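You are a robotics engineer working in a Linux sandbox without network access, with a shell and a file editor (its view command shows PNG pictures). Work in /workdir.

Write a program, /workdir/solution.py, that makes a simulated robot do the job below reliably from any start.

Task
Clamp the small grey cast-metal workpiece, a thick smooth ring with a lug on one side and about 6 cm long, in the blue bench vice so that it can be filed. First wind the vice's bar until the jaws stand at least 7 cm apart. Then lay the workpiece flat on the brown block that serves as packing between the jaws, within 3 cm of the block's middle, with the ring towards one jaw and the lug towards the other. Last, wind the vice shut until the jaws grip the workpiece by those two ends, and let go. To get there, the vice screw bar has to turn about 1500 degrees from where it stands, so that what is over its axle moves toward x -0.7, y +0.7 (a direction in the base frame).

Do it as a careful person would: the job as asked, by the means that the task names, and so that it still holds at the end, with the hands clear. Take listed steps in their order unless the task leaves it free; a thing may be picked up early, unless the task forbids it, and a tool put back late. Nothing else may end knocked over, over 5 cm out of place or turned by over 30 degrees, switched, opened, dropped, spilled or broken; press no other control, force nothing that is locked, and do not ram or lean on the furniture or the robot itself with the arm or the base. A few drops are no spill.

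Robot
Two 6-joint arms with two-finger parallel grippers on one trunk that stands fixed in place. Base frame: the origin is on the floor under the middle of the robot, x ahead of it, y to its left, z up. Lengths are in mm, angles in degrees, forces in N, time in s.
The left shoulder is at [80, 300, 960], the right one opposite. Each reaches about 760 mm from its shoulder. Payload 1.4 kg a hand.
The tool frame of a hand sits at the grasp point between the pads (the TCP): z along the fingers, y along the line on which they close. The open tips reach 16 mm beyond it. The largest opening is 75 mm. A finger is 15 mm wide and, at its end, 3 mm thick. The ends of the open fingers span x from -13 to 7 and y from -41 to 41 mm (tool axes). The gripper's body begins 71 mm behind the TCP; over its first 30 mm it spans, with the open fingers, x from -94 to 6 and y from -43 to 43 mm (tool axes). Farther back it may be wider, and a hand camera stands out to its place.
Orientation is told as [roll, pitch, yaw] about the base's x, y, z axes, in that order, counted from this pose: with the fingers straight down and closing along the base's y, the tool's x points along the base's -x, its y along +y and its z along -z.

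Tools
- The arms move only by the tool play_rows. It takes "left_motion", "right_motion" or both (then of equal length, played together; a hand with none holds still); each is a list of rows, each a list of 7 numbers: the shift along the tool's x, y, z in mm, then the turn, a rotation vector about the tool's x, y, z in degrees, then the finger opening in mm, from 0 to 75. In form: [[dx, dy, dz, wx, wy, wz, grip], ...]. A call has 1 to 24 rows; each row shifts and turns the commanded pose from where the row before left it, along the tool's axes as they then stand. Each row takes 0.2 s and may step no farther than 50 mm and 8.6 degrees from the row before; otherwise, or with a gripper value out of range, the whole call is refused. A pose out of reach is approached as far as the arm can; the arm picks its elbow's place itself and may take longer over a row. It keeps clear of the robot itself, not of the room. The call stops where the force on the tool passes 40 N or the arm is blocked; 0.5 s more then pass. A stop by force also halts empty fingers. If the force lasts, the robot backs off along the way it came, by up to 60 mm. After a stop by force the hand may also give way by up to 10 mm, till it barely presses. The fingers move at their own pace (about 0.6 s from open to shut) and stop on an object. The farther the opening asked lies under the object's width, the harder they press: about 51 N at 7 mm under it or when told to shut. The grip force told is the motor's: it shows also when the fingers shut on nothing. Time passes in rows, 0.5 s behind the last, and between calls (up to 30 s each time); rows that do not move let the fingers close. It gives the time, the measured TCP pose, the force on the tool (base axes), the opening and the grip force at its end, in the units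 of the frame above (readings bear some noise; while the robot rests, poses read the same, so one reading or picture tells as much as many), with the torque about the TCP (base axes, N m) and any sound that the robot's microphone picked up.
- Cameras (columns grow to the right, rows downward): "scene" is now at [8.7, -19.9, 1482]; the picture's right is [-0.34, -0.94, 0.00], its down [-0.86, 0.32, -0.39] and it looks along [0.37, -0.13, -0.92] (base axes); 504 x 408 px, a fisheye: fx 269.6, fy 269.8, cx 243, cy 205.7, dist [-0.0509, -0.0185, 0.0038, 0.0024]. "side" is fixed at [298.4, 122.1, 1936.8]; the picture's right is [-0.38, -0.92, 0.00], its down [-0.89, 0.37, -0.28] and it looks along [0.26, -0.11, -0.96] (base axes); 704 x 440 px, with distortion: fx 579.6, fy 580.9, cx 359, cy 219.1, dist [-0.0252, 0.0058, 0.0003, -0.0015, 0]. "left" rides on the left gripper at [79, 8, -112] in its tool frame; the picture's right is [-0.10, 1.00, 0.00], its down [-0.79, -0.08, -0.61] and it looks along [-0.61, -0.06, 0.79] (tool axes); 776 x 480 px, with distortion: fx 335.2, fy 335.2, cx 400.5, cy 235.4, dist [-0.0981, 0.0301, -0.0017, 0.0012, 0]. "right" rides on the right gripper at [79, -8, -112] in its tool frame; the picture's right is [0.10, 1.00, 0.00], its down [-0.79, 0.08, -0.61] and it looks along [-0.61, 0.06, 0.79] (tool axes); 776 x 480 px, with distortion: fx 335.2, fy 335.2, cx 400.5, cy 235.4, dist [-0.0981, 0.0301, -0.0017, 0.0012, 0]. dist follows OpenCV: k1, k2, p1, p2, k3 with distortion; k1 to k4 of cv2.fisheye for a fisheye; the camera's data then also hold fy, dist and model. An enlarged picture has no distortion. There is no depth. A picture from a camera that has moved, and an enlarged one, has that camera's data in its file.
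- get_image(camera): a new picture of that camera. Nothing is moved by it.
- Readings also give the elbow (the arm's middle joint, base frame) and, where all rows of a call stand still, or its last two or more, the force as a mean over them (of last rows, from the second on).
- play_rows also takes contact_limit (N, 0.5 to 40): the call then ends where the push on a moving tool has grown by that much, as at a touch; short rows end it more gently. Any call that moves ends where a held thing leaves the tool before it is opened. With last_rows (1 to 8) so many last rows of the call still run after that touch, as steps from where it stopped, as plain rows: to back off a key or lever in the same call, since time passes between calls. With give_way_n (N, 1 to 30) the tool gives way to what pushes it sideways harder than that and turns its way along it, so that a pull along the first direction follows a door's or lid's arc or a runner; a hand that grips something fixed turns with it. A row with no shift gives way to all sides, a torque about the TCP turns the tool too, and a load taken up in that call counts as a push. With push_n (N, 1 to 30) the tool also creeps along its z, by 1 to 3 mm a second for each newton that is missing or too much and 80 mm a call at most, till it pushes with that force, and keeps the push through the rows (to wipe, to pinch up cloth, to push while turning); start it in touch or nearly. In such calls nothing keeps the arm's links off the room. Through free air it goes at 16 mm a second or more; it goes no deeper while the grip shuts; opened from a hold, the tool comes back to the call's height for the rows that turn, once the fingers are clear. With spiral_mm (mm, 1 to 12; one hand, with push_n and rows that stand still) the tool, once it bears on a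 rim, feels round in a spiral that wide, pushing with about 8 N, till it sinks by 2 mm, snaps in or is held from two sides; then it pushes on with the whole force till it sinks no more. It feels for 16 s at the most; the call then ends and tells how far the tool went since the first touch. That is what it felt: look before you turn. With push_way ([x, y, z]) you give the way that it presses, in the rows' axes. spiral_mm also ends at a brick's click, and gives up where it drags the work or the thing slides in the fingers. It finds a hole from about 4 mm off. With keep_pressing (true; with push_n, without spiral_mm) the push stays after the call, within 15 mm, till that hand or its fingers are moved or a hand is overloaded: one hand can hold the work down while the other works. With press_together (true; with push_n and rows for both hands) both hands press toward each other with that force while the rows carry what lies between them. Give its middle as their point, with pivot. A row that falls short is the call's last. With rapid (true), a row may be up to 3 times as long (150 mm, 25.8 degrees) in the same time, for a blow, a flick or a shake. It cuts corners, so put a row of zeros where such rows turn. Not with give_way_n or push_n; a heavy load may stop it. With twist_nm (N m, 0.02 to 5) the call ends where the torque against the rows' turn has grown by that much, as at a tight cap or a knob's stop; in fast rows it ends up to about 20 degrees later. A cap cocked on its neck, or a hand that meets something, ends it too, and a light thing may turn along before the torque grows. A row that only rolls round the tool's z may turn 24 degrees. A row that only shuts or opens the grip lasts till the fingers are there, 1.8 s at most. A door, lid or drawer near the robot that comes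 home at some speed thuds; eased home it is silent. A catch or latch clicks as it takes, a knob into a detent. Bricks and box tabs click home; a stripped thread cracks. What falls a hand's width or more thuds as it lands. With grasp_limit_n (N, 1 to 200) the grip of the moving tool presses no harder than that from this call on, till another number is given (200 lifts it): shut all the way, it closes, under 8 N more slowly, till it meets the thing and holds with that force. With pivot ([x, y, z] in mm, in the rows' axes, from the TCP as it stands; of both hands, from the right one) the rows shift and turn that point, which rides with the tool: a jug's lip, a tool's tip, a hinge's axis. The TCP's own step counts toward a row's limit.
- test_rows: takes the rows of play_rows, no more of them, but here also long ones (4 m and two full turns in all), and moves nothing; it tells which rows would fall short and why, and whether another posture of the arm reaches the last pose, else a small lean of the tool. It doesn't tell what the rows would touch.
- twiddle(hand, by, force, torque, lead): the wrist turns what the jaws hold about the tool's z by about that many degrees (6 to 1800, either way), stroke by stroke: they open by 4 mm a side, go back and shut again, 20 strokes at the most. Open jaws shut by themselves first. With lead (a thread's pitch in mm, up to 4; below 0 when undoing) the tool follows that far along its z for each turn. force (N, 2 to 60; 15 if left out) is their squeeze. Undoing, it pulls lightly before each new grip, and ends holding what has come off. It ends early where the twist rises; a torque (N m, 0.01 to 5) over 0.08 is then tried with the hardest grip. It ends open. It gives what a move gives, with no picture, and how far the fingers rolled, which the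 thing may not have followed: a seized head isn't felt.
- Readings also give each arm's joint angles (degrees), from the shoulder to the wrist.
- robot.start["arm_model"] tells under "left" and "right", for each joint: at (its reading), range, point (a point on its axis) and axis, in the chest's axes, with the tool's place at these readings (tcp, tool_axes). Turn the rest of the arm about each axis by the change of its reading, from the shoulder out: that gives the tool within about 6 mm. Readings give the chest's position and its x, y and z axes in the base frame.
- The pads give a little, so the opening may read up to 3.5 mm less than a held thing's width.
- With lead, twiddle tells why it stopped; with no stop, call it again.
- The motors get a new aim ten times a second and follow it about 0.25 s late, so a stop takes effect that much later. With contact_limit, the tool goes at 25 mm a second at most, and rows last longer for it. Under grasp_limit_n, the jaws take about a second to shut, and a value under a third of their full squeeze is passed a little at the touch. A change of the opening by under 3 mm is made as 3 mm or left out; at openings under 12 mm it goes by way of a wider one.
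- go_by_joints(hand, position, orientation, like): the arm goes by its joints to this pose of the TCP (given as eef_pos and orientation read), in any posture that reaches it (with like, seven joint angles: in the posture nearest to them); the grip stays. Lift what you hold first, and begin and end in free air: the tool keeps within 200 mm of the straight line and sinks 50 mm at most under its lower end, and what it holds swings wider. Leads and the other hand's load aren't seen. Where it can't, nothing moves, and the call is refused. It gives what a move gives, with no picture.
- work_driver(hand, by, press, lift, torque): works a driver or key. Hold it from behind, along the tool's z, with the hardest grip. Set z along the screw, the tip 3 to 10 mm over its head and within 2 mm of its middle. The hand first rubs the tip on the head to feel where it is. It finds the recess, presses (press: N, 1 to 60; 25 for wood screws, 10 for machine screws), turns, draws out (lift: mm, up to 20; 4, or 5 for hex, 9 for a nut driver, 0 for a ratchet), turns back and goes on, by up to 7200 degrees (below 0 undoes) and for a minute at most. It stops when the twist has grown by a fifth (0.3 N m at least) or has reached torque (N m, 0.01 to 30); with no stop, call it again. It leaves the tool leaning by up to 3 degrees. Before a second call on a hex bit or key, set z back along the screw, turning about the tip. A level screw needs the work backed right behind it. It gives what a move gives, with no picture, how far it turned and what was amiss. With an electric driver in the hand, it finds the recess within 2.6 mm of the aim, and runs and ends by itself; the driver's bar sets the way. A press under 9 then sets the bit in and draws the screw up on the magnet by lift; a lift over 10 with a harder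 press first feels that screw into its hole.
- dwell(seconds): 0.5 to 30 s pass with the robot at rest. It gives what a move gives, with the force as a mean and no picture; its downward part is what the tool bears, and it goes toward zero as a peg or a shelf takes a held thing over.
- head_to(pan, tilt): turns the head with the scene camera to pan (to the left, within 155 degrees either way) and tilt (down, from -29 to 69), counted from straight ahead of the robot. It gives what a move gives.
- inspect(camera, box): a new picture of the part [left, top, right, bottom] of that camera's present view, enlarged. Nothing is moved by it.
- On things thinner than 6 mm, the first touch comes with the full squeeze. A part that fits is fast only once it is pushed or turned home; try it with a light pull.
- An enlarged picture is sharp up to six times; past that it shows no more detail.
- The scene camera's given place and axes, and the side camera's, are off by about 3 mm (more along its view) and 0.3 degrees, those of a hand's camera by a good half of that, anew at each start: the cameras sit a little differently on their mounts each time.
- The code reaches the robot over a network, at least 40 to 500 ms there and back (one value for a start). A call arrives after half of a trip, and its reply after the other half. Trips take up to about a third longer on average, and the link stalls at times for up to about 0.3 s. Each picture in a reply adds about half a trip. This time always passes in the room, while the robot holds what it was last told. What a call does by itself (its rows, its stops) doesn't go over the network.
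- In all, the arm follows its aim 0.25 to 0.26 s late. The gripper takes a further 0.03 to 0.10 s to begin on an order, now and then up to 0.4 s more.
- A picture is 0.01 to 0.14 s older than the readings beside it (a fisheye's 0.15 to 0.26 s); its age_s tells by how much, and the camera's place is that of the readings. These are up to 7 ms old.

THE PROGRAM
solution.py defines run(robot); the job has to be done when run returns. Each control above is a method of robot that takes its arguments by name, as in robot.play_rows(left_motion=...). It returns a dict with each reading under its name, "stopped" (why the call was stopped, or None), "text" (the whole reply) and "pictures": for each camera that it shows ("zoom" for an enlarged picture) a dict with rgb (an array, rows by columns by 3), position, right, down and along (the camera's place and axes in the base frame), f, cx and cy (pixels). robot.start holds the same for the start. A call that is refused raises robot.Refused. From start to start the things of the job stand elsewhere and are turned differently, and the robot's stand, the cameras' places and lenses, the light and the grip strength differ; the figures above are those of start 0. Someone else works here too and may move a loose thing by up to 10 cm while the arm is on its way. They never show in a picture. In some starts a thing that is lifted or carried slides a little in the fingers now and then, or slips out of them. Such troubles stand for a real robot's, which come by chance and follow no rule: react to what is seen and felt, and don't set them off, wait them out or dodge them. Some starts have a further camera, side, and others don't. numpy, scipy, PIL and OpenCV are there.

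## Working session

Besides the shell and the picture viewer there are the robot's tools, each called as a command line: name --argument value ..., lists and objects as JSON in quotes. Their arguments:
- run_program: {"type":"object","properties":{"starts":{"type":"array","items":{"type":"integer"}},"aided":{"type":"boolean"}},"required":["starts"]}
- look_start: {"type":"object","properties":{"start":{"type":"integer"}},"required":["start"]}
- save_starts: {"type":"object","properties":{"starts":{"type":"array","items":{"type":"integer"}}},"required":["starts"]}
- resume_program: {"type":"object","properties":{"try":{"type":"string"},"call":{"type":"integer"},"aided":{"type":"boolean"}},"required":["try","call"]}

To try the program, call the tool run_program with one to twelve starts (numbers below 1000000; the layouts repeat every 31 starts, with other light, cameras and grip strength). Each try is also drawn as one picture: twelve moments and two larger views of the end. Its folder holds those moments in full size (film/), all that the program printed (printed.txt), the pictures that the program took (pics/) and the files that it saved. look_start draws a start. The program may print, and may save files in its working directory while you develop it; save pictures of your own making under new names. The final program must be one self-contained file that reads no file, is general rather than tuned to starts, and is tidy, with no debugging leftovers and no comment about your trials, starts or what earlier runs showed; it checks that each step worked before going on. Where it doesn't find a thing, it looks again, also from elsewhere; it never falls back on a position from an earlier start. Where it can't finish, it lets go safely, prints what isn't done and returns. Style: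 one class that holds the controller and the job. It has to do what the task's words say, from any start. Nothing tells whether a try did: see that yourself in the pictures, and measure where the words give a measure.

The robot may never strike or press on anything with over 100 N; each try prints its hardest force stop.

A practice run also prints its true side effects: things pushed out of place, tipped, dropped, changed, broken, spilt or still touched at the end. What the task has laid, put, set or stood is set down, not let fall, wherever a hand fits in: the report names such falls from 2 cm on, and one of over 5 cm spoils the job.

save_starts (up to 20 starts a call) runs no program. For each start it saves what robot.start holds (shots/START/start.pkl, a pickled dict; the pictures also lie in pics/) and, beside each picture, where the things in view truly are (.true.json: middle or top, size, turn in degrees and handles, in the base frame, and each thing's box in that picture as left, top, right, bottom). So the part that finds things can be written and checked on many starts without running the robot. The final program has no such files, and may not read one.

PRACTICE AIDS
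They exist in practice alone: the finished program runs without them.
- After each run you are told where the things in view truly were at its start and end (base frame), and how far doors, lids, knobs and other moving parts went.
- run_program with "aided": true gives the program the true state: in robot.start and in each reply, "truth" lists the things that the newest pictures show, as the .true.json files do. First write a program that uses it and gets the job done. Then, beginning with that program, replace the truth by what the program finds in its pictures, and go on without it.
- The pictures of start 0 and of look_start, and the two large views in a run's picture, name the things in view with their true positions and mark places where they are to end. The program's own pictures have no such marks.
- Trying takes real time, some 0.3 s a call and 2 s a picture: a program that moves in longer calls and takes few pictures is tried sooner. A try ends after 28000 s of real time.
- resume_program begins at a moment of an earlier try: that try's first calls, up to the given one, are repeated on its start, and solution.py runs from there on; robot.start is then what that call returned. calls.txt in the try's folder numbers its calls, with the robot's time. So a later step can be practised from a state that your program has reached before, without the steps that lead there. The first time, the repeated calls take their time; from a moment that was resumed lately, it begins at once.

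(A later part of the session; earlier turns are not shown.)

View /workdir/runs/055_start855146/film.png

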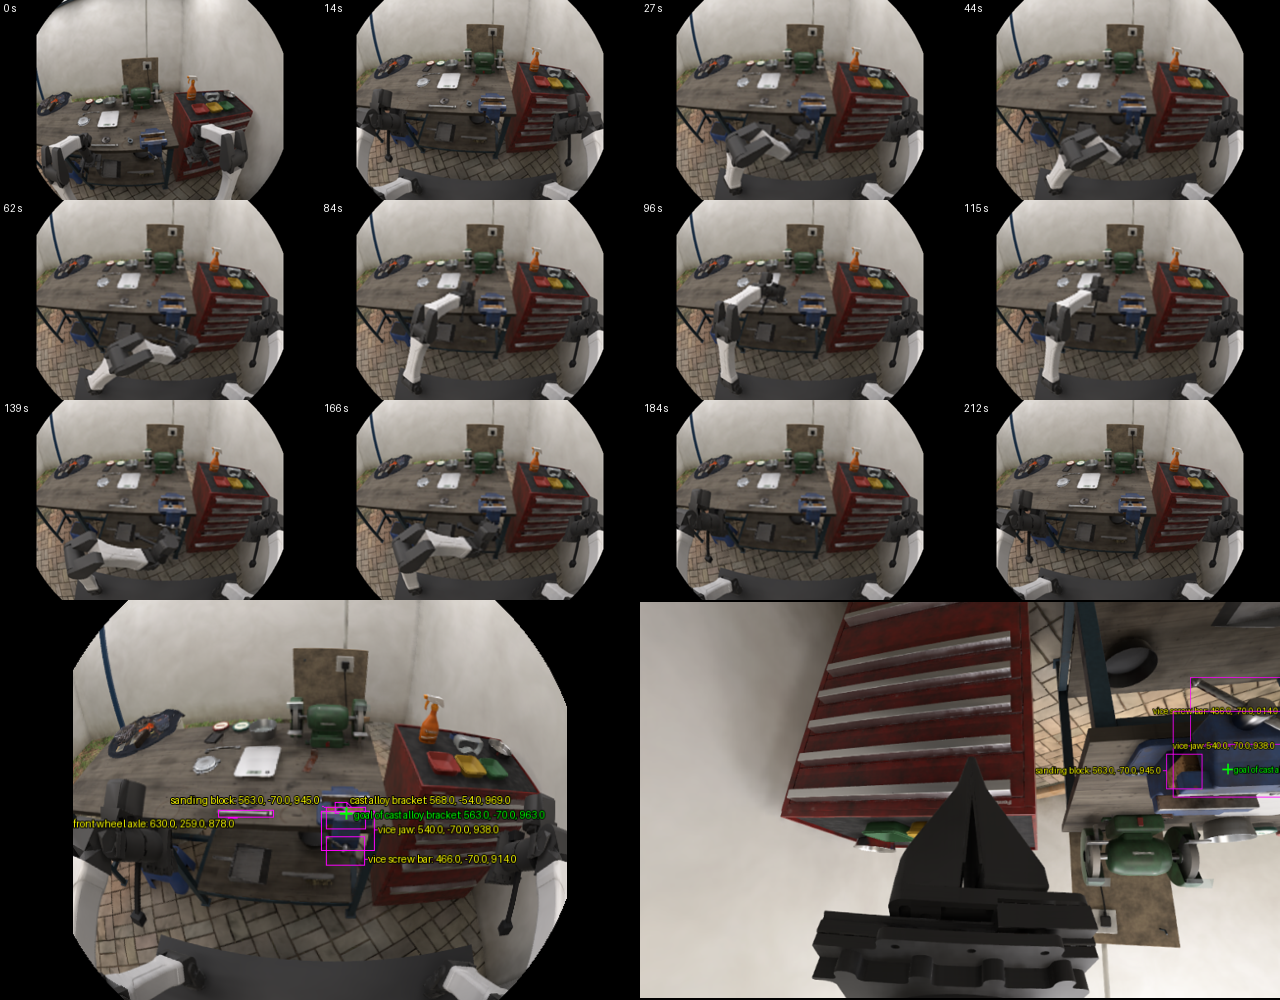

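```bash
cd /workdir && cmp solution.py dev/final_053.py && cmp solution.py runs/055_start83758/solution.py && echo "solution.py is the tested file"; grep -c . solution.py; grep -nE "truth|pickle|open\(|imwrite|TODO" solution.py; grep -n "print(" solution.py; grep -l Trouble runs/05[345]_*/printed.txt; ls runs/055_start855146/film; ls runs/055_start855146/pics | tail -4
```

```text
solution.py is the tested file
1362
1604:            print(f"Trouble while {words}: {trouble}")
1619:            print(f"Not done: {self.next_step()[0]}, and what comes after it.")
1621:            print("The workpiece is clamped in the vice." if at_rest else "Not done: taking the hands away.")
runs/055_start910649/printed.txt
00_0s.png
01_14s.png
02_27s.png
03_44s.png
04_62s.png
05_84s.png
06_96s.png
07_115s.png
08_139s.png
09_166s.png
10_184s.png
11_212s.png
147_left.json
147_left.png
166_zoom.json
166_zoom.png
```

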